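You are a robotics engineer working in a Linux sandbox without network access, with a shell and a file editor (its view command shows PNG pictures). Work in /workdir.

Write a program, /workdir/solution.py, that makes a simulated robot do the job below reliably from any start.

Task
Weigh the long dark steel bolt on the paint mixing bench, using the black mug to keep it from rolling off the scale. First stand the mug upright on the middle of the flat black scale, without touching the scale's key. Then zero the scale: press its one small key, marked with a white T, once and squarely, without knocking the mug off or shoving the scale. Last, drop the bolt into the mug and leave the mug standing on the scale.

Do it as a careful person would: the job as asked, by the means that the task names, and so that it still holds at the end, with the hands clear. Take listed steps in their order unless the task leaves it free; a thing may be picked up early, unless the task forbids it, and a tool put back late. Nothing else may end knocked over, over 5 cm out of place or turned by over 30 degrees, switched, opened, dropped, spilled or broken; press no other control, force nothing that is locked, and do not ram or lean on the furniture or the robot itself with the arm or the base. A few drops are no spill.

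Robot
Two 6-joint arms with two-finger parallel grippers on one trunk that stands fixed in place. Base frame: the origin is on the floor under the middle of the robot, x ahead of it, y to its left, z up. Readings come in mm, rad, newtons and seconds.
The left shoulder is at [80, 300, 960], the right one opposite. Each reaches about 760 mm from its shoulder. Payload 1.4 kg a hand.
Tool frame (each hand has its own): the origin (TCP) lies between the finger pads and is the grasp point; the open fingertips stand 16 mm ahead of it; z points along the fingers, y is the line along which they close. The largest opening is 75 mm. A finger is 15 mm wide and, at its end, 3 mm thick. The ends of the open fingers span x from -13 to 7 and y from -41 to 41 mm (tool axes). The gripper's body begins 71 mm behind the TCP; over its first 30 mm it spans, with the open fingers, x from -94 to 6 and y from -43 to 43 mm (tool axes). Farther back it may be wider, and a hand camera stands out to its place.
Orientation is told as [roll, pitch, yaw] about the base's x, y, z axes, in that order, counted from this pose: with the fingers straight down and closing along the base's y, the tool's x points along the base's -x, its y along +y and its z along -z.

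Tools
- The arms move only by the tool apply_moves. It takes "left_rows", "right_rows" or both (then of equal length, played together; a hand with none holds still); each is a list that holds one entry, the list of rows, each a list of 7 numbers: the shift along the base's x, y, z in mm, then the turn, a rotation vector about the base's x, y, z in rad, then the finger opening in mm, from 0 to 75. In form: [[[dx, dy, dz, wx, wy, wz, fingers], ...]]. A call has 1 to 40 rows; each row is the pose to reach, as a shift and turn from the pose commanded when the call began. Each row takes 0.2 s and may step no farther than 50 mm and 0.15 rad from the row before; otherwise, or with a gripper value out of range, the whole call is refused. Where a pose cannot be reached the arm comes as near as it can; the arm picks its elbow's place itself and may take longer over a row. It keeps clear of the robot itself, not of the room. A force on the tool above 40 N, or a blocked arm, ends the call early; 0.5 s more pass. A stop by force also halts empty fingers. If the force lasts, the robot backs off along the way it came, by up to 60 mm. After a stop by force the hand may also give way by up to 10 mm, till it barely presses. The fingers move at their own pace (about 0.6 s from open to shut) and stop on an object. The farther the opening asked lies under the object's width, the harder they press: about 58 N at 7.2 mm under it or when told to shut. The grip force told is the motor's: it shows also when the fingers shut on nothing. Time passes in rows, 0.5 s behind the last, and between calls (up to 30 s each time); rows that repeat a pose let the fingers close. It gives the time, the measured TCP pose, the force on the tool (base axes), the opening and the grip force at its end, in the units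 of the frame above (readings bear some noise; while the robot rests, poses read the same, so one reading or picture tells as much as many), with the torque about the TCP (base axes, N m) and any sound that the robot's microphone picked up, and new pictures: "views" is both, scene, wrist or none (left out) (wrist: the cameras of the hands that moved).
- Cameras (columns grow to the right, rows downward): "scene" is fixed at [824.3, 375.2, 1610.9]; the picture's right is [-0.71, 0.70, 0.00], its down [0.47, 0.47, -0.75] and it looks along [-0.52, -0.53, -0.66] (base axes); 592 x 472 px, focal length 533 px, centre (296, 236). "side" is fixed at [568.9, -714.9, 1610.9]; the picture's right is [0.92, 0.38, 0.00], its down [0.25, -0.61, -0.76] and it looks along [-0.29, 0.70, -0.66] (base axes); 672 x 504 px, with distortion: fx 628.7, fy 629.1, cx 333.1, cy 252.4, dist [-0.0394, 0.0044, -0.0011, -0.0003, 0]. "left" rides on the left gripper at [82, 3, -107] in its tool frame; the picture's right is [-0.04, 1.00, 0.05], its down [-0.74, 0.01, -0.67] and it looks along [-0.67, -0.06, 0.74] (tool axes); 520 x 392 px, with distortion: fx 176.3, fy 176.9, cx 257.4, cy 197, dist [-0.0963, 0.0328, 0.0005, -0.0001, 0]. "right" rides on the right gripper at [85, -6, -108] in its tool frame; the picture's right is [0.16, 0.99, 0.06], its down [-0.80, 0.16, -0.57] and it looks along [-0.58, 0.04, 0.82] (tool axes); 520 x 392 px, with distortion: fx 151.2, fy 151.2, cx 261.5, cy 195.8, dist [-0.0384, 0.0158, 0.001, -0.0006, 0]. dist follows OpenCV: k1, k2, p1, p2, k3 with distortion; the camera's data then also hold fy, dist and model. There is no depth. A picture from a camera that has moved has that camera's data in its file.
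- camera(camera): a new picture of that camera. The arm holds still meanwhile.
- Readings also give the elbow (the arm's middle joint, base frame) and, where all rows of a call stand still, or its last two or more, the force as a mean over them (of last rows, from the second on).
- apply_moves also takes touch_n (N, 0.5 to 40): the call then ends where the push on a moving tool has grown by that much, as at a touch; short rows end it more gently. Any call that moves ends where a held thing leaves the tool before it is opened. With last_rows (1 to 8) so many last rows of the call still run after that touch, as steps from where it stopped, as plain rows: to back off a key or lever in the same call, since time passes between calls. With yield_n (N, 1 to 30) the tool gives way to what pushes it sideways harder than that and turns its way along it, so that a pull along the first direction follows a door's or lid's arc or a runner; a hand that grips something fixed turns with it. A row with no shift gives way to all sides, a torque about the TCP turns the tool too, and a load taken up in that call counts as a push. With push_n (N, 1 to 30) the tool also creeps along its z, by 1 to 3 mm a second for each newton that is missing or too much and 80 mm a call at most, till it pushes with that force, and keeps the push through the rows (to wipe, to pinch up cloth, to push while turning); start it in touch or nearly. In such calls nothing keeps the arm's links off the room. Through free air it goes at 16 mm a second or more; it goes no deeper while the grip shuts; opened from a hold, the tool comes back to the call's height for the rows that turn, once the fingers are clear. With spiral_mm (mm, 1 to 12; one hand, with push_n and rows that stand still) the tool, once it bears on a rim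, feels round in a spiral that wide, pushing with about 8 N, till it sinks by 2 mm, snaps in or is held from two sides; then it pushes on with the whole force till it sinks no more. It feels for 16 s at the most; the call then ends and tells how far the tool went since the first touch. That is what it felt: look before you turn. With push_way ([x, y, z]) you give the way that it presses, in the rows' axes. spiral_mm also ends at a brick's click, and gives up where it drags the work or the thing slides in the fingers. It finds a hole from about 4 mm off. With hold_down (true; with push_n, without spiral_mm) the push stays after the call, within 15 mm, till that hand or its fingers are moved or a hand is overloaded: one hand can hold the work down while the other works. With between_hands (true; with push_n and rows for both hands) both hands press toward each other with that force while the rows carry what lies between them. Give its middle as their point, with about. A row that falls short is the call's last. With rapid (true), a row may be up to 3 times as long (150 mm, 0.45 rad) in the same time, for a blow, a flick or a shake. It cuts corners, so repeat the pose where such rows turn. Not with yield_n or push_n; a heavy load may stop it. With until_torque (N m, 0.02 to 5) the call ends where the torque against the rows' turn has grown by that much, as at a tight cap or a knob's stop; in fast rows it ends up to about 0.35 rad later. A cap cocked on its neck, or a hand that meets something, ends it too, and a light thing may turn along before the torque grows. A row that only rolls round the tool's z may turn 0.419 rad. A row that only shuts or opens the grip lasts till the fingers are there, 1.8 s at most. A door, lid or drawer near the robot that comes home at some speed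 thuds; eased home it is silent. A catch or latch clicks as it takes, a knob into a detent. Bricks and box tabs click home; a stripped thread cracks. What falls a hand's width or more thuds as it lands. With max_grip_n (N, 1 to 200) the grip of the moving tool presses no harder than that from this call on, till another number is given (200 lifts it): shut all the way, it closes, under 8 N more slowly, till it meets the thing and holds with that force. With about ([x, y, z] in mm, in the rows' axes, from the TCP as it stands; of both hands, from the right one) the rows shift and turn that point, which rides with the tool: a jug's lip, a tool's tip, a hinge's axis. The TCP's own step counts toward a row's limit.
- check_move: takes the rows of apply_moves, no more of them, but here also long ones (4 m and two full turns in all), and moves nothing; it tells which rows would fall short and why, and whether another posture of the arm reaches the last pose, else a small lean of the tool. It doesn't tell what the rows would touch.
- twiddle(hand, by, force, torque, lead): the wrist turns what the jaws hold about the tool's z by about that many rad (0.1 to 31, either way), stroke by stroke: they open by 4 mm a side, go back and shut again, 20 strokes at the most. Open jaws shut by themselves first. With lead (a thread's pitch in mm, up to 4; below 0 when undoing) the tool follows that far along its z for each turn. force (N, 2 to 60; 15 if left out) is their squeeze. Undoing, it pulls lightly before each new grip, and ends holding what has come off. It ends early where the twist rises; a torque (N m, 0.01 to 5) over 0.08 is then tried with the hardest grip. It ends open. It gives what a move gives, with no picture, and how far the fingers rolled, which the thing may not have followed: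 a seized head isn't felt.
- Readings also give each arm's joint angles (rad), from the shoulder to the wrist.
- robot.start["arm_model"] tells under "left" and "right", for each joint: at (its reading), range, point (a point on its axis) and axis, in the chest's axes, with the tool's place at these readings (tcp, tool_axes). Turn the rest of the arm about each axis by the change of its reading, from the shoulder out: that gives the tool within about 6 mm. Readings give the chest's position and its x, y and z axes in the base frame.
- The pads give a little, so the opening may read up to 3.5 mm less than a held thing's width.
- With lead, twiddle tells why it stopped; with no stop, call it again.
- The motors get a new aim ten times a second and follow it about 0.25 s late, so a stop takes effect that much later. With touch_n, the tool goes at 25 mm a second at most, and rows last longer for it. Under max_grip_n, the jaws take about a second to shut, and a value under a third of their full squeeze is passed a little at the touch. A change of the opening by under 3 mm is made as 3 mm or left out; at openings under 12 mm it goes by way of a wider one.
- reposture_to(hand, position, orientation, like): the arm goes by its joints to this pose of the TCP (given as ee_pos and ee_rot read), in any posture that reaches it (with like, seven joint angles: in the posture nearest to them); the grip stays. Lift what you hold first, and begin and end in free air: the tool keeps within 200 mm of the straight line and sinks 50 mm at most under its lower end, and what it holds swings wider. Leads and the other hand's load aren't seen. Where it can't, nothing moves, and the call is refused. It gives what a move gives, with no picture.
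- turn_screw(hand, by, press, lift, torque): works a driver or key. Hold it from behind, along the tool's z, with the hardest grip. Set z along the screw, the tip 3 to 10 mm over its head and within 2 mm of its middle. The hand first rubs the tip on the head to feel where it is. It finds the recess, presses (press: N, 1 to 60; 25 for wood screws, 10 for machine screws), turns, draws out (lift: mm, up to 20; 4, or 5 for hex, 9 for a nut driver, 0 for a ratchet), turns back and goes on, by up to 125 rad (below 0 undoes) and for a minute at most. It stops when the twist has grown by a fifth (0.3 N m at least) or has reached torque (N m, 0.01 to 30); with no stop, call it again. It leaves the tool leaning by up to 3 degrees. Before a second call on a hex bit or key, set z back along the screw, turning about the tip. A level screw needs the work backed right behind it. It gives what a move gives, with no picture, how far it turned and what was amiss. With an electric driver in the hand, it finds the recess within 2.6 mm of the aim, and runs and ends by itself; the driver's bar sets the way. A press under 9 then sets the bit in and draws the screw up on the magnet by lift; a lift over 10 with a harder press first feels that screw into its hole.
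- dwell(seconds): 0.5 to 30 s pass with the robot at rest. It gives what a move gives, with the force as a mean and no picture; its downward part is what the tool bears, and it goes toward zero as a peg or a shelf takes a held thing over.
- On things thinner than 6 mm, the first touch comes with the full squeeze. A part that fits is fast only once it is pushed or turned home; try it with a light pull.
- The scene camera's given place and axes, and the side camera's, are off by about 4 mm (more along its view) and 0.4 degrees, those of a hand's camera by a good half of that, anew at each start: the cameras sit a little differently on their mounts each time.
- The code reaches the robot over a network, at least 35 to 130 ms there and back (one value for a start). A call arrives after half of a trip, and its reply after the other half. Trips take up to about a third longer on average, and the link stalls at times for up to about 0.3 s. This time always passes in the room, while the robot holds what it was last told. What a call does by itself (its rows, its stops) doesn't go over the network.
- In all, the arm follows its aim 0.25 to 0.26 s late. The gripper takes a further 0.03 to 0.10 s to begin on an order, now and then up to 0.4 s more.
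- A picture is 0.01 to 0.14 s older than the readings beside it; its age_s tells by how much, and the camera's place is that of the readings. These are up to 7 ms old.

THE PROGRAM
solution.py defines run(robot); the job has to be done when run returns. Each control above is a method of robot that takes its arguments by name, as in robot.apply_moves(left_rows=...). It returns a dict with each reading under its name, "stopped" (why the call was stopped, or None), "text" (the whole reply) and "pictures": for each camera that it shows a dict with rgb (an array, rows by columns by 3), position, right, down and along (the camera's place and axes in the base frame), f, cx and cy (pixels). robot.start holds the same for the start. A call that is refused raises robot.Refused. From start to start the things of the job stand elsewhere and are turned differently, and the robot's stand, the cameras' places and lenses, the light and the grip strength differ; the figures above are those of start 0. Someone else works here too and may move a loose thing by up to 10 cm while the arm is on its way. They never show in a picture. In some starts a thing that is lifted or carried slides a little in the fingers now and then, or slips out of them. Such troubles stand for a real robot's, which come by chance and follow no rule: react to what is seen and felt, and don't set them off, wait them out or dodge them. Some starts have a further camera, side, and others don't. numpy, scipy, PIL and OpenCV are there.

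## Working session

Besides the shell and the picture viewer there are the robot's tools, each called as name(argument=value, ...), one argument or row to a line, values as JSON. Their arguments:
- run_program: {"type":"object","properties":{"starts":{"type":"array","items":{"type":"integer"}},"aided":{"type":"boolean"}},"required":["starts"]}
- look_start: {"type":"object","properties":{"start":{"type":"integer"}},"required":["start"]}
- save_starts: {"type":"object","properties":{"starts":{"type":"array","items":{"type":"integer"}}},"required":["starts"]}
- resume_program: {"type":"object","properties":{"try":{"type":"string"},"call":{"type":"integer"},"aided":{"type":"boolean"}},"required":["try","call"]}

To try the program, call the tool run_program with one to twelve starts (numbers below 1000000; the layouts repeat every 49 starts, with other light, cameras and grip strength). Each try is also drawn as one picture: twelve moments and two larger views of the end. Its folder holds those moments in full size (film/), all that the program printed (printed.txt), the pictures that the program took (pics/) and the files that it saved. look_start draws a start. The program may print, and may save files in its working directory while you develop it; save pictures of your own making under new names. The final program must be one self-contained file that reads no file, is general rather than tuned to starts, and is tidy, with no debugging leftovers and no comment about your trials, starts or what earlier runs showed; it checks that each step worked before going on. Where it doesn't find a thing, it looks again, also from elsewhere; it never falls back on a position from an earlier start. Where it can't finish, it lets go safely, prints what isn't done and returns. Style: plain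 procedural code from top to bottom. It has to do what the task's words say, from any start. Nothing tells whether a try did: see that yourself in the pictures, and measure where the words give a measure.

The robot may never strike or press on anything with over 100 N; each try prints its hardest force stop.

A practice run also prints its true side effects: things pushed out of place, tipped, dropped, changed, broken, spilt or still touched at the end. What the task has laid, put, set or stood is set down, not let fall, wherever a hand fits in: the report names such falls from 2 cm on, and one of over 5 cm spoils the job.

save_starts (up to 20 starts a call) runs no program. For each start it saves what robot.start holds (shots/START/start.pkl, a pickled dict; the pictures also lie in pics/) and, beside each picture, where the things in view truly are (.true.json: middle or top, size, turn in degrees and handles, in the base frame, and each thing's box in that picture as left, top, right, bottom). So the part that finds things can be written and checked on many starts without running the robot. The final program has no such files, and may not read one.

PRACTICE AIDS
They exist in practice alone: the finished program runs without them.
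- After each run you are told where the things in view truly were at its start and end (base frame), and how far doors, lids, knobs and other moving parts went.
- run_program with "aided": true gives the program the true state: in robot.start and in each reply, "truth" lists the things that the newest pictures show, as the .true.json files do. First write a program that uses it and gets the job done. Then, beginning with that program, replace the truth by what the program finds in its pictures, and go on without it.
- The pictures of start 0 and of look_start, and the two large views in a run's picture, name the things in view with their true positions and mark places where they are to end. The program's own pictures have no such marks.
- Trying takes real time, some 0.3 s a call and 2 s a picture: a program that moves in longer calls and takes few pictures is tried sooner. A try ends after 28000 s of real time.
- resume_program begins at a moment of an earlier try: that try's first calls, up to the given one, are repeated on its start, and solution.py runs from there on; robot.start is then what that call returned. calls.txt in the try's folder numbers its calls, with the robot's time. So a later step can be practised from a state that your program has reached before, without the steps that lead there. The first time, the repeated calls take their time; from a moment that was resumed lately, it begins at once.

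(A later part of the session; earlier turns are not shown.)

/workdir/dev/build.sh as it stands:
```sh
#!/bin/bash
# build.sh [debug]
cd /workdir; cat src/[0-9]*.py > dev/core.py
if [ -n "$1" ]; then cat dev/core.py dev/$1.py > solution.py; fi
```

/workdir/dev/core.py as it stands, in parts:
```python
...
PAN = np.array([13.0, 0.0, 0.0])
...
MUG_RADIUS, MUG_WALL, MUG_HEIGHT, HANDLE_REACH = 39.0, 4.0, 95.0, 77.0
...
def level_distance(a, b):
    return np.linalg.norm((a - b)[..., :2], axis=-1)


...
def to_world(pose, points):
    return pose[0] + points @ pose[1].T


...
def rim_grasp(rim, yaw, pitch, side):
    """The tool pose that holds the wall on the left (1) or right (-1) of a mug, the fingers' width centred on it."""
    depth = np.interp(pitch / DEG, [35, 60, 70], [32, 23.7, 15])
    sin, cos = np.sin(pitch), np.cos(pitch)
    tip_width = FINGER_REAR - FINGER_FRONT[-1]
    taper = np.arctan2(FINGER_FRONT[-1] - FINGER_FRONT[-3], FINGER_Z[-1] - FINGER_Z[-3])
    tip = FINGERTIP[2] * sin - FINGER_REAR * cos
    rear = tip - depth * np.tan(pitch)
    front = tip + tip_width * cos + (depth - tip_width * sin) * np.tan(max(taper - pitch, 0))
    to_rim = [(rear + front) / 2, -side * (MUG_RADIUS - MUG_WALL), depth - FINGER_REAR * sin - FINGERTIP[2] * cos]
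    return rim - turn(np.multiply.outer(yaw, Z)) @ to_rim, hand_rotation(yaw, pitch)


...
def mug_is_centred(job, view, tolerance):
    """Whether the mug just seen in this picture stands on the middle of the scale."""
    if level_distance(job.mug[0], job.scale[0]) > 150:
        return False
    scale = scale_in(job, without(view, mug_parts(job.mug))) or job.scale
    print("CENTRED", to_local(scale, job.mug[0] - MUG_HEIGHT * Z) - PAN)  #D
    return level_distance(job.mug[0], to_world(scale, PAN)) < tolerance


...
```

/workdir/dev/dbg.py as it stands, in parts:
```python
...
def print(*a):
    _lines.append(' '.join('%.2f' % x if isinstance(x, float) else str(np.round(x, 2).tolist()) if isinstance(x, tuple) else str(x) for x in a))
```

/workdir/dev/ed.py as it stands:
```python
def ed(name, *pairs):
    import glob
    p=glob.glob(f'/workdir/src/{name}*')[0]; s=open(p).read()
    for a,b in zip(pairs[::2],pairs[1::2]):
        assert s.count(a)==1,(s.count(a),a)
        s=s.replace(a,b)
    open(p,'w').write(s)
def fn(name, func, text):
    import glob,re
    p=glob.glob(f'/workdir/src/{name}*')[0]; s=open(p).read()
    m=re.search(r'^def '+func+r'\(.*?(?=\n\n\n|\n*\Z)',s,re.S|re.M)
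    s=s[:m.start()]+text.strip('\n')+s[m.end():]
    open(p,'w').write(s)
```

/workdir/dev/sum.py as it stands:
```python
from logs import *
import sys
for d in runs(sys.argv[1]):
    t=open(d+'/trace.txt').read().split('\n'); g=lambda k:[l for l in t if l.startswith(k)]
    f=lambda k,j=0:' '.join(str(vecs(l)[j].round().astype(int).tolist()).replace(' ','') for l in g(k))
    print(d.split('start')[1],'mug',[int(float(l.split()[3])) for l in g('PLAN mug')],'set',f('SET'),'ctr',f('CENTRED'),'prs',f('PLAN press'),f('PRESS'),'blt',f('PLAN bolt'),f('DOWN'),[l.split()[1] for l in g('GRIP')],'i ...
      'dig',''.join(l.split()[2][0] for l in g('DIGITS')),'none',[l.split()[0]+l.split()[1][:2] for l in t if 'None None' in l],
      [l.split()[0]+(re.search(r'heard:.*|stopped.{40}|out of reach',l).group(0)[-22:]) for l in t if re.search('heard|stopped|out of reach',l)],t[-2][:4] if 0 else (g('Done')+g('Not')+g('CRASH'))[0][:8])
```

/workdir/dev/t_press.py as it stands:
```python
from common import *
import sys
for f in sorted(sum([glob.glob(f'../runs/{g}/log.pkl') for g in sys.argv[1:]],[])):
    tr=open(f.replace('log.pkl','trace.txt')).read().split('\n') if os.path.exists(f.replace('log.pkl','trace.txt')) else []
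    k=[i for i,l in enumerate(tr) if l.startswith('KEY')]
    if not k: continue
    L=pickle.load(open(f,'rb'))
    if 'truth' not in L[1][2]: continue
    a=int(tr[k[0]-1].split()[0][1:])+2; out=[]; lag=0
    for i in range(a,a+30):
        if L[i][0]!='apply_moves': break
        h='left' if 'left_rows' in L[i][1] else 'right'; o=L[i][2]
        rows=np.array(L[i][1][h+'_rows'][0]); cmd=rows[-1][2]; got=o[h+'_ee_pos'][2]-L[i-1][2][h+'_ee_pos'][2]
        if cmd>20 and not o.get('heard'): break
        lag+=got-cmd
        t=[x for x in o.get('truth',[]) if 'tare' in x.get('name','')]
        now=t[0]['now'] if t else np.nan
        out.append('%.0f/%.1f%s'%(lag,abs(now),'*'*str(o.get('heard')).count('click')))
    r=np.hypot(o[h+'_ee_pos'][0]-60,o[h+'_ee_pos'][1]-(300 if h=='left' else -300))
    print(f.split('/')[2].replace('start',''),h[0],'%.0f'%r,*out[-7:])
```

run_program(
  starts=[386,435,92,141],
  aided=true,
)

```text
start 386: the program ran to its end; ended at 463 s after 464 calls; force stops 0; side effects: none; picture: runs/029_start386/film.png
truly, at the start (base frame, mm): mug middle [576.0, -117.0, 935.0], turned 71.0 degrees; kitchen scale pan top [709.0, 109.0, 906.0], turned -93.0 degrees; kitchen scale tare button middle [602.0, 59.0, 907.0], slid to -0.0 (shut 0.0, open 2.0); twelve mm long bolt middle [591.0, 275.0, 896.0], turned -113.0 degrees; stirring stick middle [624.0, -480.0, 892.0], turned -81.0 degrees; spray gun cup middle [612.0, 514.0, 945.0], turned -105.0 degrees; mixing bench right drawer middle [696.0, -307.0, 748.0], slid to 0.0 (shut 0.0, open 336.0); kitchen scale middle [691.0, 110.0, 897.0], turned -93.0 degrees; mixing bench middle drawer middle [724.0, 316.0, 748.0], slid to 0.0 (shut 0.0, open 336.0);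 spray gun cup middle [751.0, 508.0, 945.0], turned -106.0 degrees; engine enamel tin middle [628.0, 658.0, 937.0], turned -106.0 degrees
truly, at the end (base frame, mm): mug middle [584.0, -147.0, 935.0], turned -10.0 degrees; kitchen scale pan top [709.0, 109.0, 906.0], turned -93.0 degrees; kitchen scale tare button middle [602.0, 59.0, 907.0], slid to -0.0 (shut 0.0, open 2.0); twelve mm long bolt middle [591.0, 275.0, 896.0], turned -113.0 degrees; kitchen scale middle [691.0, 110.0, 897.0], turned -93.0 degrees; mixing cup middle [855.0, -238.0, 943.0], turned -93.0 degrees; mixing bench right drawer middle [696.0, -307.0, 748.0], slid to 0.0 (shut 0.0, open 336.0); stirring stick middle [624.0, -480.0, 892.0], turned -81.0 degrees
truly, parts that move: kitchen scale tare button slides from 0 (shut) to 2 (open) mm: -0 at the start, -0 to -0 on the way, -0 at the end; mixing bench right drawer slides from 0 (shut) to 336 (open) mm: 0 at the start, 0 to 0 on the way, 0 at the end; mixing bench middle drawer slides from 0 (shut) to 336 (open) mm: 0 at the start, 0 to 0 on the way, 0 at the end
46157))
HELD [ 569.5033765  -131.25216094  986.4817222 ] [-1.3643303  -0.05170886] (np.float64(0.8902027027027027), np.float64(0.8733108108108109)) [-7.82814119 36.34301981 -9.49002252]
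HELD [ 567.59927428 -131.27355821 1011.15014075] [0.18083246 4.07077064] (np.float64(0.9809885931558935), np.float64(0.3191489361702128)) [-7.06123979 34.66194907 -2.15921622]
MUG left [ 575.7968687  -145.19341275  980.00846415] [-0.98536805  0.76528148] (np.float64(0.9478571428571431), np.float64(0.9478571428571431))
PLAN mug 82.25511404564736 64.0 -1 -55.79805840349423 -25.91910838198103 handle 50.00000000000001
MUG left [ 581.00445433 -137.30826954  986.08389551] [-1.20228958 -0.53871122] (np.float64(0.9529863221884499), np.float64(0.8314057750759879))
MUG left [ 582.50802184 -136.65544004  986.07897627] [-1.39641654 -0.26075993] (np.float64(0.8386538461538461), np.float64(0.8386538461538461))
HELD [ 578.42788816 -134.92840891  986.97001487] [-2.11606377  1.1891061 ] (np.float64(0.902027027027027), np.float64(0.8716216216216216)) [-10.21021955  32.76039336 -11.69567488]
HELD [ 576.31950675 -130.40378242 1012.64965432] [1.95174559 2.17618055] (np.float64(0.9397590361445783), np.float64(0.9196787148594378)) [-10.07605921  33.41128898  -8.15619294]
MUG left [ 566.08947172 -140.32628803  979.83098224] [-1.00711438  0.33109288] (np.float64(0.8999074074074075), np.float64(0.8999074074074075))
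PLAN mug 73.57063652291077 62.0 -1 -51.02510210858016 -25.91910838198103 handle 50.00000000000001
MUG left [ 567.66879196 -134.9836335   985.13639366] [-0.84966812 -0.42968553] (np.float64(0.9190536723163841), np.float64(0.8532242339832872))
MUG left [ 570.05824748 -133.14891824  984.42874361] [-1.05267417 -0.17342792] (np.float64(0.8194230769230769), np.float64(0.8194230769230769))
HELD [ 568.40847533 -131.74190138  985.6933819 ] [-1.47969149  0.02402586] (np.float64(0.9180327868852458), np.float64(0.901639344262295)) [-10.53845935  34.20540656  -4.52127067]
HELD [ 563.62003287 -126.37734945 1009.99197529] [2.14984118 0.38569466] (np.float64(0.9321705426356589), np.float64(0.9224806201550387)) [-8.3439606  34.13873607 -3.83060716]
pitch 62.0 grip 52.4
(-7, 22) -11,23 w8>0,20 w8 | -11,22 w10>-2,20 w9 | -10,22 w9>-1,21 w9 | -9,23 w9>-1,21 w9
(0, 22) -3,24 w10>-2,22 w9 | -6,22 w7>4,18 w7 | -6,21 w8>3,20 w8 | -5,24 w9>1,20 w8
(-2, 27) -5,29 w9>-2,23 w9 | -6,29 w12>0,25 w8 | -6,28 w12>-1,24 w8 | -6,27 w11>-3,25 w10
(4, 24) 2,25 w8>1,21 w8 | 1,25 w9>2,22 w8 | 0,26 w9>0,23 w8 | 1,24 w9>1,22 w9

start 435: the program ran to its end; ended at 485 s after 437 calls; force stops 0; side effects: none; picture: runs/029_start435/film.png
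truly, at the start (base frame, mm): mug middle [576.0, -117.0, 935.0], turned 71.0 degrees; kitchen scale pan top [709.0, 109.0, 906.0], turned -93.0 degrees; kitchen scale tare button middle [602.0, 59.0, 907.0], slid to -0.0 (shut 0.0, open 2.0); twelve mm long bolt middle [591.0, 275.0, 896.0], turned -113.0 degrees; stirring stick middle [624.0, -480.0, 892.0], turned -81.0 degrees; spray gun cup middle [612.0, 514.0, 945.0], turned -105.0 degrees; mixing bench right drawer middle [696.0, -307.0, 748.0], slid to 0.0 (shut 0.0, open 336.0); kitchen scale middle [691.0, 110.0, 897.0], turned -93.0 degrees; mixing bench middle drawer middle [724.0, 316.0, 748.0], slid to 0.0 (shut 0.0, open 336.0); spray gun cup middle [751.0, 508.0, 945.0], turned -106.0 degrees; engine enamel tin middle [628.0, 658.0, 937.0], turned -106.0 degrees
truly, at the end (base frame, mm): mug middle [572.0, -163.0, 935.0], turned -25.0 degrees; kitchen scale pan top [709.0, 109.0, 906.0], turned -93.0 degrees; kitchen scale tare button middle [602.0, 59.0, 907.0], slid to -0.0 (shut 0.0, open 2.0); twelve mm long bolt middle [591.0, 275.0, 896.0], turned -113.0 degrees; kitchen scale middle [691.0, 110.0, 897.0], turned -93.0 degrees; mixing cup middle [855.0, -238.0, 943.0], turned -93.0 degrees; stirring stick middle [624.0, -480.0, 892.0], turned -81.0 degrees; mixing bench right drawer middle [696.0, -307.0, 748.0], slid to 0.0 (shut 0.0, open 336.0)
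truly, parts that move: kitchen scale tare button slides from 0 (shut) to 2 (open) mm: -0 at the start, -0 to -0 on the way, -0 at the end; mixing bench right drawer slides from 0 (shut) to 336 (open) mm: 0 at the start, 0 to 0 on the way, 0 at the end; mixing bench middle drawer slides from 0 (shut) to 336 (open) mm: 0 at the start, 0 to 0 on the way, 0 at the end
817843 -0.6125964 ] (np.float64(0.9438677811550155), np.float64(0.8526823708206688))
MUG left [ 593.57100736 -135.62165935  986.09547391] [-0.75252433 -0.14805582] (np.float64(0.8406375358166188), np.float64(0.8406375358166188))
HELD [ 593.49315807 -133.94915704  986.96134541] [-1.66631114 -0.04345596] (np.float64(0.839527027027027), np.float64(0.8479729729729729)) [-9.31706064 36.52455999 -6.17415616]
HELD [ 587.31727304 -130.04344723 1011.23526725] [1.60683885 2.32109522] (np.float64(0.9250936329588015), np.float64(0.14889705882352944)) [-7.40831746 33.59608424 -3.96449212]
MUG left [ 595.14207032 -142.5211709   979.57661527] [-0.81970661  0.53030095] (np.float64(0.9130378973105135), np.float64(0.9130378973105135))
PLAN mug 79.29514600447907 64.0 -1 -49.58812089751625 -25.110101525147886 handle 65.0
MUG left [ 596.83314565 -138.00639788  985.15823282] [-0.60176206 -0.57406313] (np.float64(0.9195516717325226), np.float64(0.904354103343465))
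MUG left [ 598.52455341 -137.97169563  986.17434402] [-1.03937889  0.14086118] (np.float64(0.8253690807799443), np.float64(0.8253690807799443))
HELD [ 596.60935473 -135.85472695  987.3709589 ] [-2.25076288  0.14517841] (np.float64(0.839527027027027), np.float64(0.8310810810810809)) [-11.38499037  35.34854752 -12.0453027 ]
HELD [ 593.37152092 -134.11385492 1009.98065802] [-4.43575627  6.88185371] (np.float64(0.9598393574297188), np.float64(0.28761061946902655)) [-9.98426351 33.38085168 -5.00809373]
MUG left [ 592.77646893 -148.12186519  980.00416521] [-1.02400738  0.17541194] (np.float64(0.9208667621776503), np.float64(0.8993767908309455))
PLAN mug 77.85474553734143 64.0 -1 -50.067416578062414 -20.11010152514789 handle 65.0
MUG left [ 596.45027335 -145.16900188  986.93405197] [-0.71484328 -0.40653167] (np.float64(0.9409240687679082), np.float64(-0.0075))
MUG left [ 597.92339704 -144.63329215  986.84611786] [-1.12927525  0.03177987] (np.float64(0.8488685636856371), np.float64(0.8732588075880762))
HELD [ 595.93839105 -142.14376007  986.82847442] [-2.12667379  0.25533678] (np.float64(0.8606271777003484), np.float64(0.8693379790940765)) [-11.81771601  36.01362362  -5.32523711]
pitch 64.0 grip 52.0
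(-7, 22) nogrip | -10,22 w8>0,20 w8 | -10,23 w9>-0,22 w9 | -9,22 w8>2,17 w8
(0, 22) -5,30 w10>-3,26 w10 | -3,22 w9>5,15 w6 | -3,25 w10>2,24 w9 | -1,23 w10>-0,21 w10
(-2, 27) -4,27 w11>-3,25 w10 | -5,27 w12>-0,22 w8 | -5,26 w9>1,23 w8 | -6,28 w12>-0,24 w8
(4, 24) 1,23 w8>2,18 w8 | 1,27 w10>0,23 w9 | 3,27 w10>1,25 w8 | 0,25 w9 LOST

start 92: the program ran to its end; ended at 476 s after 462 calls; force stops 0; side effects: none; picture: runs/029_start92/film.png
truly, at the start (base frame, mm): mug middle [576.0, -117.0, 935.0], turned 71.0 degrees; kitchen scale pan top [709.0, 109.0, 906.0], turned -93.0 degrees; kitchen scale tare button middle [602.0, 59.0, 907.0], slid to -0.0 (shut 0.0, open 2.0); twelve mm long bolt middle [591.0, 275.0, 896.0], turned -113.0 degrees; stirring stick middle [624.0, -480.0, 892.0], turned -81.0 degrees; spray gun cup middle [612.0, 514.0, 945.0], turned -105.0 degrees; mixing bench right drawer middle [696.0, -307.0, 748.0], slid to 0.0 (shut 0.0, open 336.0); kitchen scale middle [691.0, 110.0, 897.0], turned -93.0 degrees; mixing bench middle drawer middle [724.0, 316.0, 748.0], slid to 0.0 (shut 0.0, open 336.0); spray gun cup middle [751.0, 508.0, 945.0], turned -106.0 degrees; engine enamel tin middle [628.0, 658.0, 937.0], turned -106.0 degrees
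truly, at the end (base frame, mm): mug middle [570.0, -161.0, 935.0], turned -11.0 degrees; kitchen scale pan top [709.0, 109.0, 906.0], turned -93.0 degrees; kitchen scale tare button middle [602.0, 59.0, 907.0], slid to -0.0 (shut 0.0, open 2.0); twelve mm long bolt middle [591.0, 275.0, 896.0], turned -113.0 degrees; kitchen scale middle [691.0, 110.0, 897.0], turned -93.0 degrees; mixing cup middle [855.0, -238.0, 943.0], turned -93.0 degrees; stirring stick middle [624.0, -480.0, 892.0], turned -81.0 degrees; mixing bench right drawer middle [696.0, -307.0, 748.0], slid to 0.0 (shut 0.0, open 336.0)
truly, parts that move: kitchen scale tare button slides from 0 (shut) to 2 (open) mm: -0 at the start, -0 to -0 on the way, -0 at the end; mixing bench right drawer slides from 0 (shut) to 336 (open) mm: 0 at the start, 0 to 0 on the way, 0 at the end; mixing bench middle drawer slides from 0 (shut) to 336 (open) mm: 0 at the start, 0 to 0 on the way, 0 at the end
loat64(0.9203996865203761), np.float64(0.8545689655172415))
MUG left [ 565.75690013 -141.81806814  986.19320858] [-1.20030464 -0.49909254] (np.float64(0.8597566371681417), np.float64(0.8597566371681417))
HELD [ 563.87807856 -140.48756451  986.78668759] [-1.2760249 -0.26409  ] (np.float64(0.9338842975206612), np.float64(0.9173553719008265)) [-8.70799382 34.26799492 -8.03725519]
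HELD [ 562.1311036  -135.49661808 1013.73767278] [2.26078127 1.83053733] (np.float64(0.9709302325581395), np.float64(0.9612403100775194)) [-7.9300017  35.96233182 -4.68822123]
MUG left [ 563.53061884 -151.80665513  980.90870903] [-1.09936499  0.52311659] (np.float64(0.9324399399399401), np.float64(0.9324399399399401))
PLAN mug 78.44032991880125 64.0 -1 -51.90091215113992 -26.53427151537357 handle 105.0
MUG left [ 565.77845692 -144.99159786  985.10880396] [-0.98261883 -0.91058341] (np.float64(0.9342475728155338), np.float64(0.8874044585987261))
MUG left [ 566.59636345 -142.68924054  986.15720763] [-1.28343752 -0.35716354] (np.float64(0.8413372093023256), np.float64(0.8413372093023256))
HELD [ 565.55940881 -141.53115363  987.35571662] [-2.38011111  0.39977764] (np.float64(0.9020270270270271), np.float64(0.9020270270270271)) [-13.02139946  34.85608502 -11.66082344]
HELD [ 562.37618802 -136.18743884 1015.39501015] [-0.57826343  4.76650705] (np.float64(0.9397590361445783), np.float64(0.3815261044176707)) [-10.36518318  35.14347033  -8.42815336]
MUG left [ 570.13309812 -154.46294504  981.22232808] [-0.92471825  0.50026823] (np.float64(0.9315243902439025), np.float64(0.9315243902439025))
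PLAN mug 77.90688669103854 64.0 -1 -51.69692771626917 -21.53427151537357 handle 105.0
MUG left [ 573.50276201 -148.25203416  985.11194152] [-1.0129217 -0.7921062] (np.float64(0.8608385579937304), np.float64(0.8263557993730408))
MUG left [ 574.24602641 -146.14403149  986.50035101] [-1.15916824 -0.50783804] (np.float64(0.8578295128939826), np.float64(0.8721561604584525))
HELD [ 574.06431717 -144.57045738  987.33485042] [-1.40225812 -0.23148311] (np.float64(0.9180327868852458), np.float64(0.9180327868852458)) [-11.44715859  35.49729667  -3.7201207 ]
pitch 64.0 grip 52.0
(-7, 22) -9,22 w8>2,21 w8 | -15,29 w11>-15,29 w8 | -8,23 w9>-0,21 w8 | -9,23 w9>-3,20 w9
(0, 22) -6,22 w9>-1,22 w9 | -2,22 w9>1,18 w8 | -1,27 w10>-2,24 w9 | -3,24 w9>-0,22 w8
(-2, 27) -7,27 w10>-3,25 w9 | -4,29 w12>1,23 w7 | -4,28 w10>-4,24 w10 | -5,29 w10>-3,25 w10
(4, 24) -1,24 w9>0,22 w8 | -0,28 w9>-2,24 w9 | 1,27 w9>-1,24 w9 | 2,24 w9 LOST

start 141: the program ran to its end; ended at 461 s after 459 calls; force stops 0; side effects: none; picture: runs/029_start141/film.png
truly, at the start (base frame, mm): mug middle [576.0, -117.0, 935.0], turned 71.0 degrees; kitchen scale pan top [709.0, 109.0, 906.0], turned -93.0 degrees; kitchen scale tare button middle [602.0, 59.0, 907.0], slid to -0.0 (shut 0.0, open 2.0); twelve mm long bolt middle [591.0, 275.0, 896.0], turned -113.0 degrees; stirring stick middle [624.0, -480.0, 892.0], turned -81.0 degrees; spray gun cup middle [612.0, 514.0, 945.0], turned -105.0 degrees; mixing bench right drawer middle [696.0, -307.0, 748.0], slid to 0.0 (shut 0.0, open 336.0); kitchen scale middle [691.0, 110.0, 897.0], turned -93.0 degrees; mixing bench middle drawer middle [724.0, 316.0, 748.0], slid to 0.0 (shut 0.0, open 336.0); spray gun cup middle [751.0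, 508.0, 945.0], turned -106.0 degrees; engine enamel tin middle [628.0, 658.0, 937.0], turned -106.0 degrees
truly, at the end (base frame, mm): mug middle [585.0, -158.0, 935.0], turned -28.0 degrees; kitchen scale pan top [709.0, 109.0, 906.0], turned -93.0 degrees; kitchen scale tare button middle [602.0, 59.0, 907.0], slid to -0.0 (shut 0.0, open 2.0); twelve mm long bolt middle [591.0, 275.0, 896.0], turned -113.0 degrees; kitchen scale middle [691.0, 110.0, 897.0], turned -93.0 degrees; mixing cup middle [855.0, -238.0, 943.0], turned -93.0 degrees; stirring stick middle [624.0, -480.0, 892.0], turned -81.0 degrees; mixing bench right drawer middle [696.0, -307.0, 748.0], slid to 0.0 (shut 0.0, open 336.0)
truly, parts that move: kitchen scale tare button slides from 0 (shut) to 2 (open) mm: -0 at the start, -0 to -0 on the way, -0 at the end; mixing bench right drawer slides from 0 (shut) to 336 (open) mm: 0 at the start, 0 to 0 on the way, 0 at the end; mixing bench middle drawer slides from 0 (shut) to 336 (open) mm: 0 at the start, 0 to 0 on the way, 0 at the end
6))
HELD [ 568.87789856 -143.21810838  987.52374919] [-1.98909383  0.45626357] (np.float64(0.9155405405405406), np.float64(0.9155405405405406)) [-8.88909743 33.7212786  -8.86250735]
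HELD [ 565.68239206 -139.0342892  1012.94411441] [2.14710319 0.86655991] (np.float64(0.9698795180722891), np.float64(0.9497991967871486)) [-8.6918585  33.4677872  -5.11280961]
MUG left [ 570.24012307 -154.19387358  981.02106539] [-0.81760073  0.63042096] (np.float64(0.9618251533742331), np.float64(0.9771625766871166))
PLAN mug 80.03594579881388 64.0 -1 -51.67410525382813 -26.445730366582744 handle 109.99999999999999
MUG left [ 571.42783356 -147.67543579  985.42785517] [-0.84587276 -0.50687125] (np.float64(0.8347459893048129), np.float64(0.8347459893048129))
MUG left [ 571.17261064 -146.8548815   987.36436111] [-1.43583341  0.14885852] (np.float64(0.79969794344473), np.float64(0.79969794344473))
HELD [ 568.83812213 -145.4645101   987.80567903] [-1.93254966  0.82213809] (np.float64(0.8867595818815329), np.float64(0.9041811846689896)) [-13.0367524   34.53638292 -11.61997169]
HELD [ 563.77948304 -142.18627365 1014.35460108] [1.43215458 1.11901276] (np.float64(0.9468085106382979), np.float64(0.9468085106382979)) [-11.36346763  32.26529857  -9.70024127]
MUG left [ 572.19996787 -153.65518416  979.79063421] [-0.84025326  0.38511195] (np.float64(0.9776190476190476), np.float64(0.9776190476190476))
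PLAN mug 77.71463605127079 64.0 -1 -51.53129153457199 -26.445730366582744 handle 109.99999999999999
MUG left [ 572.79054342 -146.82982883  985.43635603] [-0.85005158 -0.56372957] (np.float64(0.8693020969855828), np.float64(0.8561959370904322))
MUG left [ 573.72096416 -144.06617714  986.0083841 ] [-0.96462065 -0.18021791] (np.float64(0.8279755784061694), np.float64(0.8408290488431874))
HELD [ 572.172825   -141.87055479  988.01385708] [-2.28284504  0.50404992] (np.float64(0.9239864864864865), np.float64(0.9155405405405406)) [-12.97628486  34.94987456  -6.02988803]
HELD [ 564.6664393  -134.13466826 1012.46062145] [2.77088649 1.19902441] (np.float64(0.9270833333333331), np.float64(0.9166666666666665)) [-8.89808809 33.2651082  -6.07479108]
pitch 64.0 grip 51.8
(-7, 22) -11,22 w8>1,22 w8 | -9,23 w9>3,21 w8 | -10,19 w6>4,18 w6 | -10,25 w9>-2,23 w9
(0, 22) -4,22 w8>2,21 w8 | -4,23 w8>2,20 w8 | -4,22 w8>2,21 w8 | -4,24 w9>-1,22 w8
(-2, 27) -5,27 w10>-2,24 w10 | -6,27 w10>-2,25 w9 | -3,27 w11>-2,26 w11 | -5,29 w11>-4,27 w11
(4, 24) 1,25 w9>1,22 w8 | -0,25 w9>1,23 w8 | 0,24 w8>1,22 w8 | 0,27 w9>-2,23 w9
```

```bash
cd /workdir/dev && python - <<'E'
from ed import *
ed('45','[35, 60, 70], [32, 23.7, 15]','[35, 63, 70], [32, 27, 20]',
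'''    to_rim = [(rear + front) / 2, -side''','''    middle = max((rear + front) / 2, -2.0)
    to_rim = [middle, -side''')
ed('50','''    return level_distance(job.mug[0], to_world(scale, PAN)) < tolerance
''','''    goal, ray = to_world(scale, PAN + (MUG_HEIGHT + 3) * Z), job.mug[0] - view["eye"]
    return level_distance(job.mug[0] + ray * (goal - job.mug[0])[2] / ray[2], goal) < tolerance
''')
E
cd .. && dev/build.sh dbg; python -c "print([ (n,n%49) for n in (337,205,25,288,233,484,533,582,224,213)])"
```

```text
[(337, 43), (205, 9), (25, 25), (288, 43), (233, 37), (484, 43), (533, 43), (582, 43), (224, 28), (213, 17)]
```

run_program(
  starts=[337,205,25,288,233,484,533,224],
  aided=true,
)

```text
start 337: the program ran to its end; ended at 181 s after 131 calls; force stops 0; side effects: none; picture: runs/030_start337/film.png
truly, at the start (base frame, mm): mug middle [576.0, -117.0, 935.0], turned 71.0 degrees; kitchen scale pan top [709.0, 109.0, 906.0], turned -93.0 degrees; kitchen scale tare button middle [602.0, 59.0, 907.0], slid to -0.0 (shut 0.0, open 2.0); twelve mm long bolt middle [591.0, 275.0, 896.0], turned -113.0 degrees; stirring stick middle [624.0, -480.0, 892.0], turned -81.0 degrees; spray gun cup middle [612.0, 514.0, 945.0], turned -105.0 degrees; mixing bench right drawer middle [696.0, -307.0, 748.0], slid to 0.0 (shut 0.0, open 336.0); kitchen scale middle [691.0, 110.0, 897.0], turned -93.0 degrees; mixing bench middle drawer middle [724.0, 316.0, 748.0], slid to 0.0 (shut 0.0, open 336.0); spray gun cup middle [751.0, 508.0, 945.0], turned -106.0 degrees; engine enamel tin middle [628.0, 658.0, 937.0], turned -106.0 degrees
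truly, at the end (base frame, mm): mug middle [714.0, 118.0, 953.0], turned 68.0 degrees; kitchen scale pan top [709.0, 109.0, 906.0], turned -93.0 degrees; kitchen scale tare button middle [602.0, 59.0, 907.0], slid to -0.0 (shut 0.0, open 2.0); twelve mm long bolt middle [701.0, 84.0, 946.0], turned -130.0 degrees; spray gun cup middle [612.0, 514.0, 945.0], turned -105.0 degrees; stirring stick middle [624.0, -480.0, 892.0], turned -81.0 degrees; engine enamel tin middle [628.0, 658.0, 937.0], turned -106.0 degrees
truly, parts that move: kitchen scale tare button slides from 0 (shut) to 2 (open) mm: -0 at the start, -0 to 2 on the way, -0 at the end; mixing bench right drawer slides from 0 (shut) to 336 (open) mm: 0 at the start, 0 to 0 on the way, 0 at the end; mixing bench middle drawer slides from 0 (shut) to 336 (open) mm: 0 at the start, 0 to 0 on the way, 0 at the end; gun washer start button slides from 0 (shut) to 4 (open) mm: -0 at the start, -0 to -0 on the way, -0 at the end; gun washer air valve turns from 0 (shut) to 90 (open) degrees: -0 at the start, -0 to -0 on the way, -0 at the end

start 205: the program ran to its end; ended at 199 s after 137 calls; force stops 0; side effects: none; picture: runs/030_start205/film.png
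truly, at the start (base frame, mm): mug middle [680.0, -261.0, 924.0], turned 77.0 degrees; kitchen scale pan top [600.0, 73.0, 895.0], turned -83.0 degrees; kitchen scale tare button middle [504.0, 6.0, 896.0], slid to -0.0 (shut 0.0, open 2.0); twelve mm long bolt middle [447.0, 308.0, 885.0], turned 71.0 degrees; spray gun cup middle [441.0, 458.0, 934.0], turned -96.0 degrees; stirring stick middle [567.0, -495.0, 881.0], turned -71.0 degrees; mixing bench right drawer middle [610.0, -312.0, 737.0], slid to 0.0 (shut 0.0, open 336.0); mixing bench middle drawer middle [538.0, 307.0, 737.0], slid to 0.0 (shut 0.0, open 336.0); spray gun cup middle [579.0, 473.0, 934.0], turned -97.0 degrees; engine enamel tin middle [433.0, 603.0, 926.0], turned -97.0 degrees; kitchen scale middle [583.0, 70.0, 886.0], turned -83.0 degrees; gun washer start button middle [632.0, 519.0, 947.0], slid to -0.0 (shut 0.0, open 4.0); mixing cup middle [801.0, -246.0, 932.0], turned -83.0 degrees
truly, at the end (base frame, mm): mug middle [603.0, 89.0, 942.0], turned 84.0 degrees; kitchen scale pan top [600.0, 73.0, 895.0], turned -83.0 degrees; kitchen scale tare button middle [504.0, 6.0, 896.0], slid to -0.0 (shut 0.0, open 2.0); twelve mm long bolt middle [601.0, 71.0, 910.0], turned 83.0 degrees; spray gun cup middle [441.0, 458.0, 934.0], turned -96.0 degrees; engine enamel tin middle [433.0, 603.0, 926.0], turned -97.0 degrees; engine enamel tin middle [405.0, 746.0, 926.0], turned -75.0 degrees; spray gun cup middle [579.0, 473.0, 934.0], turned -97.0 degrees; stirring stick middle [567.0, -495.0, 881.0], turned -71.0 degrees; gun washer start button middle [632.0, 519.0, 947.0], slid to -0.0 (shut 0.0, open 4.0); gun washer air valve middle [584.0, 693.0, 937.0], turned to -0.0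 degrees (shut 0.0, open 90.0)
truly, parts that move: kitchen scale tare button slides from 0 (shut) to 2 (open) mm: -0 at the start, -0 to 2 on the way, -0 at the end; mixing bench right drawer slides from 0 (shut) to 336 (open) mm: 0 at the start, 0 to 0 on the way, 0 at the end; mixing bench middle drawer slides from 0 (shut) to 336 (open) mm: 0 at the start, 0 to 0 on the way, 0 at the end; gun washer start button slides from 0 (shut) to 4 (open) mm: -0 at the start, -0 to -0 on the way, -0 at the end; gun washer air valve turns from 0 (shut) to 90 (open) degrees: -0 at the start, -0 to -0 on the way, -0 at the end; gun washer lid turns from 0 (shut) to 88 (open) degrees: -0 at the start, -0 to -0 on the way, -0 at the end

start 25: the program ran to its end; ended at 184 s after 127 calls; force stops 0; side effects: none; picture: runs/030_start25/film.png
truly, at the start (base frame, mm): mug middle [468.0, -282.0, 929.0], turned 167.0 degrees; kitchen scale pan top [583.0, -44.0, 900.0], turned -90.0 degrees; kitchen scale tare button middle [479.0, -99.0, 901.0], slid to -0.0 (shut 0.0, open 2.0); twelve mm long bolt middle [567.0, 255.0, 890.0], turned 46.0 degrees; spray gun cup middle [470.0, 357.0, 939.0], turned -103.0 degrees; engine enamel tin middle [480.0, 502.0, 931.0], turned -104.0 degrees; spray gun cup middle [610.0, 357.0, 939.0], turned -104.0 degrees; stirring stick middle [588.0, -442.0, 886.0], turned -70.0 degrees; mixing bench right drawer middle [588.0, -270.0, 742.0], slid to 0.0 (shut 0.0, open 336.0); mixing bench middle drawer middle [591.0, 354.0, 742.0], slid to 0.0 (shut 0.0, open 336.0); kitchen scale middle [565.0, -44.0, 891.0], turned -90.0 degrees; engine enamel tin middle [470.0, 648.0, 931.0], turned -82.0 degrees; mixing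 cup middle [699.0, -371.0, 937.0], turned -41.0 degrees
truly, at the end (base frame, mm): mug middle [563.0, -43.0, 947.0], turned 174.0 degrees; kitchen scale pan top [583.0, -44.0, 900.0], turned -90.0 degrees; kitchen scale tare button middle [479.0, -99.0, 901.0], slid to -0.0 (shut 0.0, open 2.0); twelve mm long bolt middle [582.0, -45.0, 917.0], turned 43.0 degrees; engine enamel tin middle [480.0, 502.0, 931.0], turned -104.0 degrees; spray gun cup middle [470.0, 357.0, 939.0], turned -103.0 degrees; engine enamel tin middle [470.0, 648.0, 931.0], turned -82.0 degrees; stirring stick middle [588.0, -442.0, 886.0], turned -70.0 degrees; spray gun cup middle [610.0, 357.0, 939.0], turned -104.0 degrees; underseal tin middle [475.0, 799.0, 931.0], turned -104.0 degrees
truly, parts that move: kitchen scale tare button slides from 0 (shut) to 2 (open) mm: -0 at the start, -0 to 2 on the way, -0 at the end; mixing bench right drawer slides from 0 (shut) to 336 (open) mm: 0 at the start, 0 to 0 on the way, 0 at the end; mixing bench middle drawer slides from 0 (shut) to 336 (open) mm: 0 at the start, 0 to 0 on the way, 0 at the end; gun washer start button slides from 0 (shut) to 4 (open) mm: -0 at the start, -0 to -0 on the way, -0 at the end; gun washer air valve turns from 0 (shut) to 90 (open) degrees: -0 at the start, -0 to -0 on the way, -0 at the end

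start 288: the program ran to its end; ended at 195 s after 145 calls; force stops 0; side effects: none; picture: runs/030_start288/film.png
truly, at the start (base frame, mm): mug middle [576.0, -117.0, 935.0], turned 71.0 degrees; kitchen scale pan top [709.0, 109.0, 906.0], turned -93.0 degrees; kitchen scale tare button middle [602.0, 59.0, 907.0], slid to -0.0 (shut 0.0, open 2.0); twelve mm long bolt middle [591.0, 275.0, 896.0], turned -113.0 degrees; stirring stick middle [624.0, -480.0, 892.0], turned -81.0 degrees; spray gun cup middle [612.0, 514.0, 945.0], turned -105.0 degrees; mixing bench right drawer middle [696.0, -307.0, 748.0], slid to 0.0 (shut 0.0, open 336.0); kitchen scale middle [691.0, 110.0, 897.0], turned -93.0 degrees; mixing bench middle drawer middle [724.0, 316.0, 748.0], slid to 0.0 (shut 0.0, open 336.0); spray gun cup middle [751.0, 508.0, 945.0], turned -106.0 degrees; engine enamel tin middle [628.0, 658.0, 937.0], turned -106.0 degrees
truly, at the end (base frame, mm): mug middle [708.0, 124.0, 953.0], turned 92.0 degrees; kitchen scale pan top [709.0, 109.0, 906.0], turned -93.0 degrees; kitchen scale tare button middle [602.0, 59.0, 907.0], slid to -0.0 (shut 0.0, open 2.0); twelve mm long bolt middle [709.0, 106.0, 922.0], turned -110.0 degrees; spray gun cup middle [612.0, 514.0, 945.0], turned -105.0 degrees; stirring stick middle [624.0, -480.0, 892.0], turned -81.0 degrees; engine enamel tin middle [628.0, 658.0, 937.0], turned -106.0 degrees
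truly, parts that move: kitchen scale tare button slides from 0 (shut) to 2 (open) mm: -0 at the start, -0 to 0.4 on the way, -0 at the end; mixing bench right drawer slides from 0 (shut) to 336 (open) mm: 0 at the start, 0 to 0 on the way, 0 at the end; mixing bench middle drawer slides from 0 (shut) to 336 (open) mm: 0 at the start, 0 to 0 on the way, 0 at the end; gun washer start button slides from 0 (shut) to 4 (open) mm: -0 at the start, -0 to -0 on the way, -0 at the end; gun washer air valve turns from 0 (shut) to 90 (open) degrees: -0 at the start, -0 to -0 on the way, -0 at the end

start 233: the program ran to its end; ended at 193 s after 138 calls; force stops 0; side effects: none; picture: runs/030_start233/film.png
truly, at the start (base frame, mm): mug middle [535.0, -272.0, 920.0], turned -137.0 degrees; kitchen scale pan top [641.0, 9.0, 890.0], turned -87.0 degrees; kitchen scale tare button middle [540.0, -52.0, 891.0], slid to -0.0 (shut 0.0, open 2.0); twelve mm long bolt middle [679.0, 203.0, 881.0], turned 78.0 degrees; spray gun cup middle [506.0, 403.0, 930.0], turned -99.0 degrees; stirring stick middle [606.0, -449.0, 876.0], turned -75.0 degrees; spray gun cup middle [646.0, 409.0, 930.0], turned -100.0 degrees; engine enamel tin middle [508.0, 549.0, 921.0], turned -101.0 degrees; mixing bench middle drawer middle [630.0, 354.0, 733.0], slid to 0.0 (shut 0.0, open 336.0); mixing bench right drawer middle [661.0, -269.0, 733.0], slid to 0.0 (shut 0.0, open 336.0); kitchen scale middle [623.0, 8.0, 881.0], turned -87.0 degrees; engine enamel tin middle [490.0, 694.0, 921.0], turned -79.0 degrees; gun washer start button middle [738.0, 559.0, 942.0], slid to -0.0 (shut 0.0, open 4.0)
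truly, at the end (base frame, mm): mug middle [640.0, 8.0, 938.0], turned -60.0 degrees; kitchen scale pan top [641.0, 9.0, 890.0], turned -87.0 degrees; kitchen scale tare button middle [540.0, -52.0, 891.0], slid to -0.0 (shut 0.0, open 2.0); twelve mm long bolt middle [631.0, 24.0, 905.0], turned -13.0 degrees; spray gun cup middle [506.0, 403.0, 930.0], turned -99.0 degrees; engine enamel tin middle [508.0, 549.0, 921.0], turned -101.0 degrees; engine enamel tin middle [490.0, 694.0, 921.0], turned -79.0 degrees; stirring stick middle [606.0, -449.0, 876.0], turned -75.0 degrees; spray gun cup middle [646.0, 409.0, 930.0], turned -100.0 degrees
truly, parts that move: kitchen scale tare button slides from 0 (shut) to 2 (open) mm: -0 at the start, -0 to 1.8 on the way, -0 at the end; mixing bench middle drawer slides from 0 (shut) to 336 (open) mm: 0 at the start, 0 to 0 on the way, 0 at the end; mixing bench right drawer slides from 0 (shut) to 336 (open) mm: 0 at the start, 0 to 0 on the way, 0 at the end; gun washer start button slides from 0 (shut) to 4 (open) mm: -0 at the start, -0 to -0 on the way, -0 at the end

start 484: the program ran to its end; ended at 174 s after 131 calls; force stops 0; side effects: none; picture: runs/030_start484/film.png
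truly, at the start (base frame, mm): mug middle [576.0, -117.0, 935.0], turned 71.0 degrees; kitchen scale pan top [709.0, 109.0, 906.0], turned -93.0 degrees; kitchen scale tare button middle [602.0, 59.0, 907.0], slid to -0.0 (shut 0.0, open 2.0); twelve mm long bolt middle [591.0, 275.0, 896.0], turned -113.0 degrees; stirring stick middle [624.0, -480.0, 892.0], turned -81.0 degrees; spray gun cup middle [612.0, 514.0, 945.0], turned -105.0 degrees; mixing bench right drawer middle [696.0, -307.0, 748.0], slid to 0.0 (shut 0.0, open 336.0); kitchen scale middle [691.0, 110.0, 897.0], turned -93.0 degrees; mixing bench middle drawer middle [724.0, 316.0, 748.0], slid to 0.0 (shut 0.0, open 336.0); spray gun cup middle [751.0, 508.0, 945.0], turned -106.0 degrees; engine enamel tin middle [628.0, 658.0, 937.0], turned -106.0 degrees
truly, at the end (base frame, mm): mug middle [710.0, 120.0, 953.0], turned 95.0 degrees; kitchen scale pan top [709.0, 109.0, 906.0], turned -93.0 degrees; kitchen scale tare button middle [602.0, 59.0, 907.0], slid to -0.0 (shut 0.0, open 2.0); twelve mm long bolt middle [712.0, 102.0, 920.0], turned -102.0 degrees; spray gun cup middle [612.0, 514.0, 945.0], turned -105.0 degrees; stirring stick middle [624.0, -480.0, 892.0], turned -81.0 degrees
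truly, parts that move: kitchen scale tare button slides from 0 (shut) to 2 (open) mm: -0 at the start, -0 to 2 on the way, -0 at the end; mixing bench right drawer slides from 0 (shut) to 336 (open) mm: 0 at the start, 0 to 0 on the way, 0 at the end; mixing bench middle drawer slides from 0 (shut) to 336 (open) mm: 0 at the start, 0 to 0 on the way, 0 at the end; gun washer start button slides from 0 (shut) to 4 (open) mm: -0 at the start, -0 to -0 on the way, -0 at the end

start 533: the program ran to its end; ended at 203 s after 170 calls; force stops 0; side effects: none; picture: runs/030_start533/film.png
truly, at the start (base frame, mm): mug middle [576.0, -117.0, 935.0], turned 71.0 degrees; kitchen scale pan top [709.0, 109.0, 906.0], turned -93.0 degrees; kitchen scale tare button middle [602.0, 59.0, 907.0], slid to -0.0 (shut 0.0, open 2.0); twelve mm long bolt middle [591.0, 275.0, 896.0], turned -113.0 degrees; stirring stick middle [624.0, -480.0, 892.0], turned -81.0 degrees; spray gun cup middle [612.0, 514.0, 945.0], turned -105.0 degrees; mixing bench right drawer middle [696.0, -307.0, 748.0], slid to 0.0 (shut 0.0, open 336.0); kitchen scale middle [691.0, 110.0, 897.0], turned -93.0 degrees; mixing bench middle drawer middle [724.0, 316.0, 748.0], slid to 0.0 (shut 0.0, open 336.0); spray gun cup middle [751.0, 508.0, 945.0], turned -106.0 degrees; engine enamel tin middle [628.0, 658.0, 937.0], turned -106.0 degrees
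truly, at the end (base frame, mm): mug middle [722.0, 122.0, 953.0], turned 58.0 degrees; kitchen scale pan top [709.0, 109.0, 906.0], turned -93.0 degrees; kitchen scale tare button middle [602.0, 59.0, 907.0], slid to -0.0 (shut 0.0, open 2.0); twelve mm long bolt middle [713.0, 105.0, 921.0], turned -104.0 degrees; spray gun cup middle [612.0, 514.0, 945.0], turned -105.0 degrees; stirring stick middle [624.0, -480.0, 892.0], turned -81.0 degrees
truly, parts that move: kitchen scale tare button slides from 0 (shut) to 2 (open) mm: -0 at the start, -0 to 2 on the way, -0 at the end; mixing bench right drawer slides from 0 (shut) to 336 (open) mm: 0 at the start, 0 to 0 on the way, 0 at the end; mixing bench middle drawer slides from 0 (shut) to 336 (open) mm: 0 at the start, 0 to 0 on the way, 0 at the end; gun washer start button slides from 0 (shut) to 4 (open) mm: -0 at the start, -0 to -0 on the way, -0 at the end

start 224: the program ran to its end; ended at 185 s after 139 calls; force stops 0; side effects: none; picture: runs/030_start224/film.png
truly, at the start (base frame, mm): mug middle [491.0, -305.0, 928.0], turned -42.0 degrees; kitchen scale pan top [481.0, -103.0, 898.0], turned -92.0 degrees; kitchen scale tare button middle [375.0, -154.0, 899.0], slid to -0.0 (shut 0.0, open 2.0); twelve mm long bolt middle [423.0, 108.0, 889.0], turned -99.0 degrees; spray gun cup middle [381.0, 301.0, 938.0], turned -104.0 degrees; engine enamel tin middle [397.0, 446.0, 929.0], turned -106.0 degrees; spray gun cup middle [521.0, 296.0, 938.0], turned -106.0 degrees; stirring stick middle [444.0, -518.0, 884.0], turned -76.0 degrees; engine enamel tin middle [391.0, 593.0, 929.0], turned -84.0 degrees; mixing bench middle drawer middle [502.0, 298.0, 741.0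], slid to 0.0 (shut 0.0, open 336.0); gun washer start button middle [628.0, 494.0, 950.0], slid to -0.0 (shut 0.0, open 4.0); mixing bench right drawer middle [479.0, -324.0, 741.0], slid to 0.0 (shut 0.0, open 336.0); mixing cup middle [646.0, -428.0, 936.0], turned -131.0 degrees; kitchen scale middle [463.0, -102.0, 889.0], turned -92.0 degrees
truly, at the end (base frame, mm): mug middle [493.0, -106.0, 946.0], turned -11.0 degrees; kitchen scale tare button middle [375.0, -154.0, 899.0], slid to -0.0 (shut 0.0, open 2.0); twelve mm long bolt middle [480.0, -99.0, 927.0], turned -142.0 degrees; engine enamel tin middle [397.0, 446.0, 929.0], turned -106.0 degrees; engine enamel tin middle [391.0, 593.0, 929.0], turned -84.0 degrees; spray gun cup middle [381.0, 301.0, 938.0], turned -104.0 degrees; stirring stick middle [444.0, -518.0, 884.0], turned -76.0 degrees; spray gun cup middle [521.0, 296.0, 938.0], turned -106.0 degrees; underseal tin middle [401.0, 744.0, 929.0], turned -106.0 degrees; gun washer start button middle [628.0, 494.0, 950.0], slid to -0.0 (shut 0.0, open 4.0); mixing cup middle [646.0, -428.0, 936.0], turned -131.0 degrees; mixing bench right drawer middle [479.0, -324.0, 741.0], slid to 0.0 (shut 0.0, open 336.0); gun washer air valve middle [607.0, 672.0, 940.0], turned to -0.0 degrees (shut 0.0, open 90.0); mixing bench middle drawer middle [502.0, 298.0, 741.0], slid to 0.0 (shut 0.0, open 336.0); mixing cup middle [643.0, -649.0, 936.0], turned -92.0 degrees; kitchen scale middle [463.0, -102.0, 889.0], turned -92.0 degrees
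truly, parts that move: kitchen scale tare button slides from 0 (shut) to 2 (open) mm: -0 at the start, -0 to 2 on the way, -0 at the end; mixing bench middle drawer slides from 0 (shut) to 336 (open) mm: 0 at the start, 0 to 0 on the way, 0 at the end; gun washer start button slides from 0 (shut) to 4 (open) mm: -0 at the start, -0 to -0 on the way, -0 at the end; mixing bench right drawer slides from 0 (shut) to 336 (open) mm: 0 at the start, 0 to 0 on the way, 0 at the end; gun washer air valve turns from 0 (shut) to 90 (open) degrees: -0 at the start, -0 to -0 on the way, -0 at the end
```

```bash
cd /workdir/dev && python sum.py '030*' | cut -c1-360; python t_press.py '030*'; python t_held.py 0 '030*'
```

```text
205 mug [60] set [3,2,5] ctr [4,-1,4] [5,0,4] prs [36,0,-30] [2,0,5] blt [0,15,0,4] [1,1,-4] ['9.00'] in [-1,0,-1] dig 12 none ['SCALEri'] ['#55out of reach', '#72heard:click'] Done: th
224 mug [26] set [-1,0,6] ctr [-1,2,3] [0,0,3] prs [-54,0,0] [1,1,0] blt [180,0,-5,-16] [0,0,2] ['8.60'] in [0,-1,-1] dig 12 none ['MUGsc', 'SCALEsc'] ['#70heard:click'] Done: th
233 mug [60] set [4,4,7] ctr [-2,14,4] [-4,16,4] prs [27,0,-30] [1,0,2] blt [0,40,0,0] [0,0,1] ['9.00'] in [0,0,0] dig 12 none ['SCALEri', 'BOLTle'] ['#55out of reach', '#71heard:click'] Done: th
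25 mug [42] set [2,1,7] ctr [2,-1,6] [2,-1,5] prs [-25,12,0] [0,0,-3] blt [0,5,20,-4] [0,0,4] ['8.70'] in [0,0,1] dig 12 none ['SCALEri'] ['#65heard:click'] Done: th
288 mug [62] set [0,0,4] ctr [-3,-1,5] [6,-5,2] prs [-15,0,-39] [2,-1,0] blt [180,30,5,-16] [0,0,7] ['8.40'] in [1,0,-1] dig 12 none ['SCALEle', 'SCALEle', 'BOLTsi', 'BOLTri', 'BOLTri', 'BOLTri', 'BOLTsc', 'BOLTle'] ['#67heard:click'] Done: th
337 mug [62] set [2,0,1] ctr [1,-7,4] [5,-8,3] prs [-24,0,-39] [3,-2,3] blt [180,30,0,-16] [1,0,4] ['9.00'] in [-1,0,1] dig 12 none ['SCALEsc', 'SCALEle', 'SCALEle', 'BOLTle'] ['#33out of reach', '#34out of reach', '#70heard:click'] Done: th
484 mug [60] set [3,0,3] ctr [5,-6,3] [5,-6,4] prs [-23,0,-39] [1,-1,0] blt [180,30,0,-16] [0,0,0] ['9.10'] in [-1,0,0] dig 12 none ['SCALEsc', 'SCALEsi', 'SCALEle', 'BOLTle'] ['#65heard:click'] Done: th
533 mug [60, 62, 68] set [1,1,9] [2,0,0] ctr [-8,-6,12] [-2,1,6] [5,-1,4] prs [-12,0,-39] [2,-1,0] blt [180,30,0,-16] [0,0,5] ['8.70'] in [0,0,0] dig 12 none ['SCALEsc', 'SCALEle', 'SCALEle'] ['#110heard:click'] Done: th
030_205 r 539 2/0.0 5/0.0 8/0.0 25/2.0*
030_224 r 350 0/0.0 1/0.0 0/0.0 1/0.0 13/2.0*
030_233 r 536 1/0.0 2/0.0 2/0.0 15/1.8*
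030_25 r 463 -2/0.0 -3/0.0 -4/0.0 6/2.0*
030_288 l 590 -1/0.0 -3/0.0 9/0.4*
030_337 l 591 3/0.0 2/0.0 3/0.0 18/2.0*
030_484 l 585 2/0.0 2/0.0 0/0.0 12/2.0*
030_533 l 586 2/0.0 2/0.0 -4/0.0 8/2.0*
26.0 030_224 r 1 6.90 6.60 [ 5. 33.] [ 6. 35.] [ 5. 35.] 
42.0 030_25 r -1 8.20 8.20 [-6. 35.] [-5. 37.] [-7. 38.] 
60.0 030_205 r -1 15.60 11.10 [-5. 27.] [-3. 24.] [-2. 24.] 
60.0 030_233 r 1 12.90 7.40 [-5. 29.] [ 0. 24.] [-2. 26.] 
60.0 030_484 l -1 11.00 10.80 [-8. 27.] [-7. 26.] [-7. 26.] 
60.0 030_533 l -1 12.00 6.40 [-8. 29.] [-5. 27.] [11. 28.] 
62.0 030_288 l -1 10.30 8.90 [-3. 29.] [-3. 26.] [-4. 26.] 
62.0 030_337 l -1 8.40 8.10 [-9. 30.] [-1. 25.] [-2. 26.] 
68.0 030_533 l -1 9.00 8.10 [-6. 20.] [-2. 18.] [-2. 18.] 
9
```

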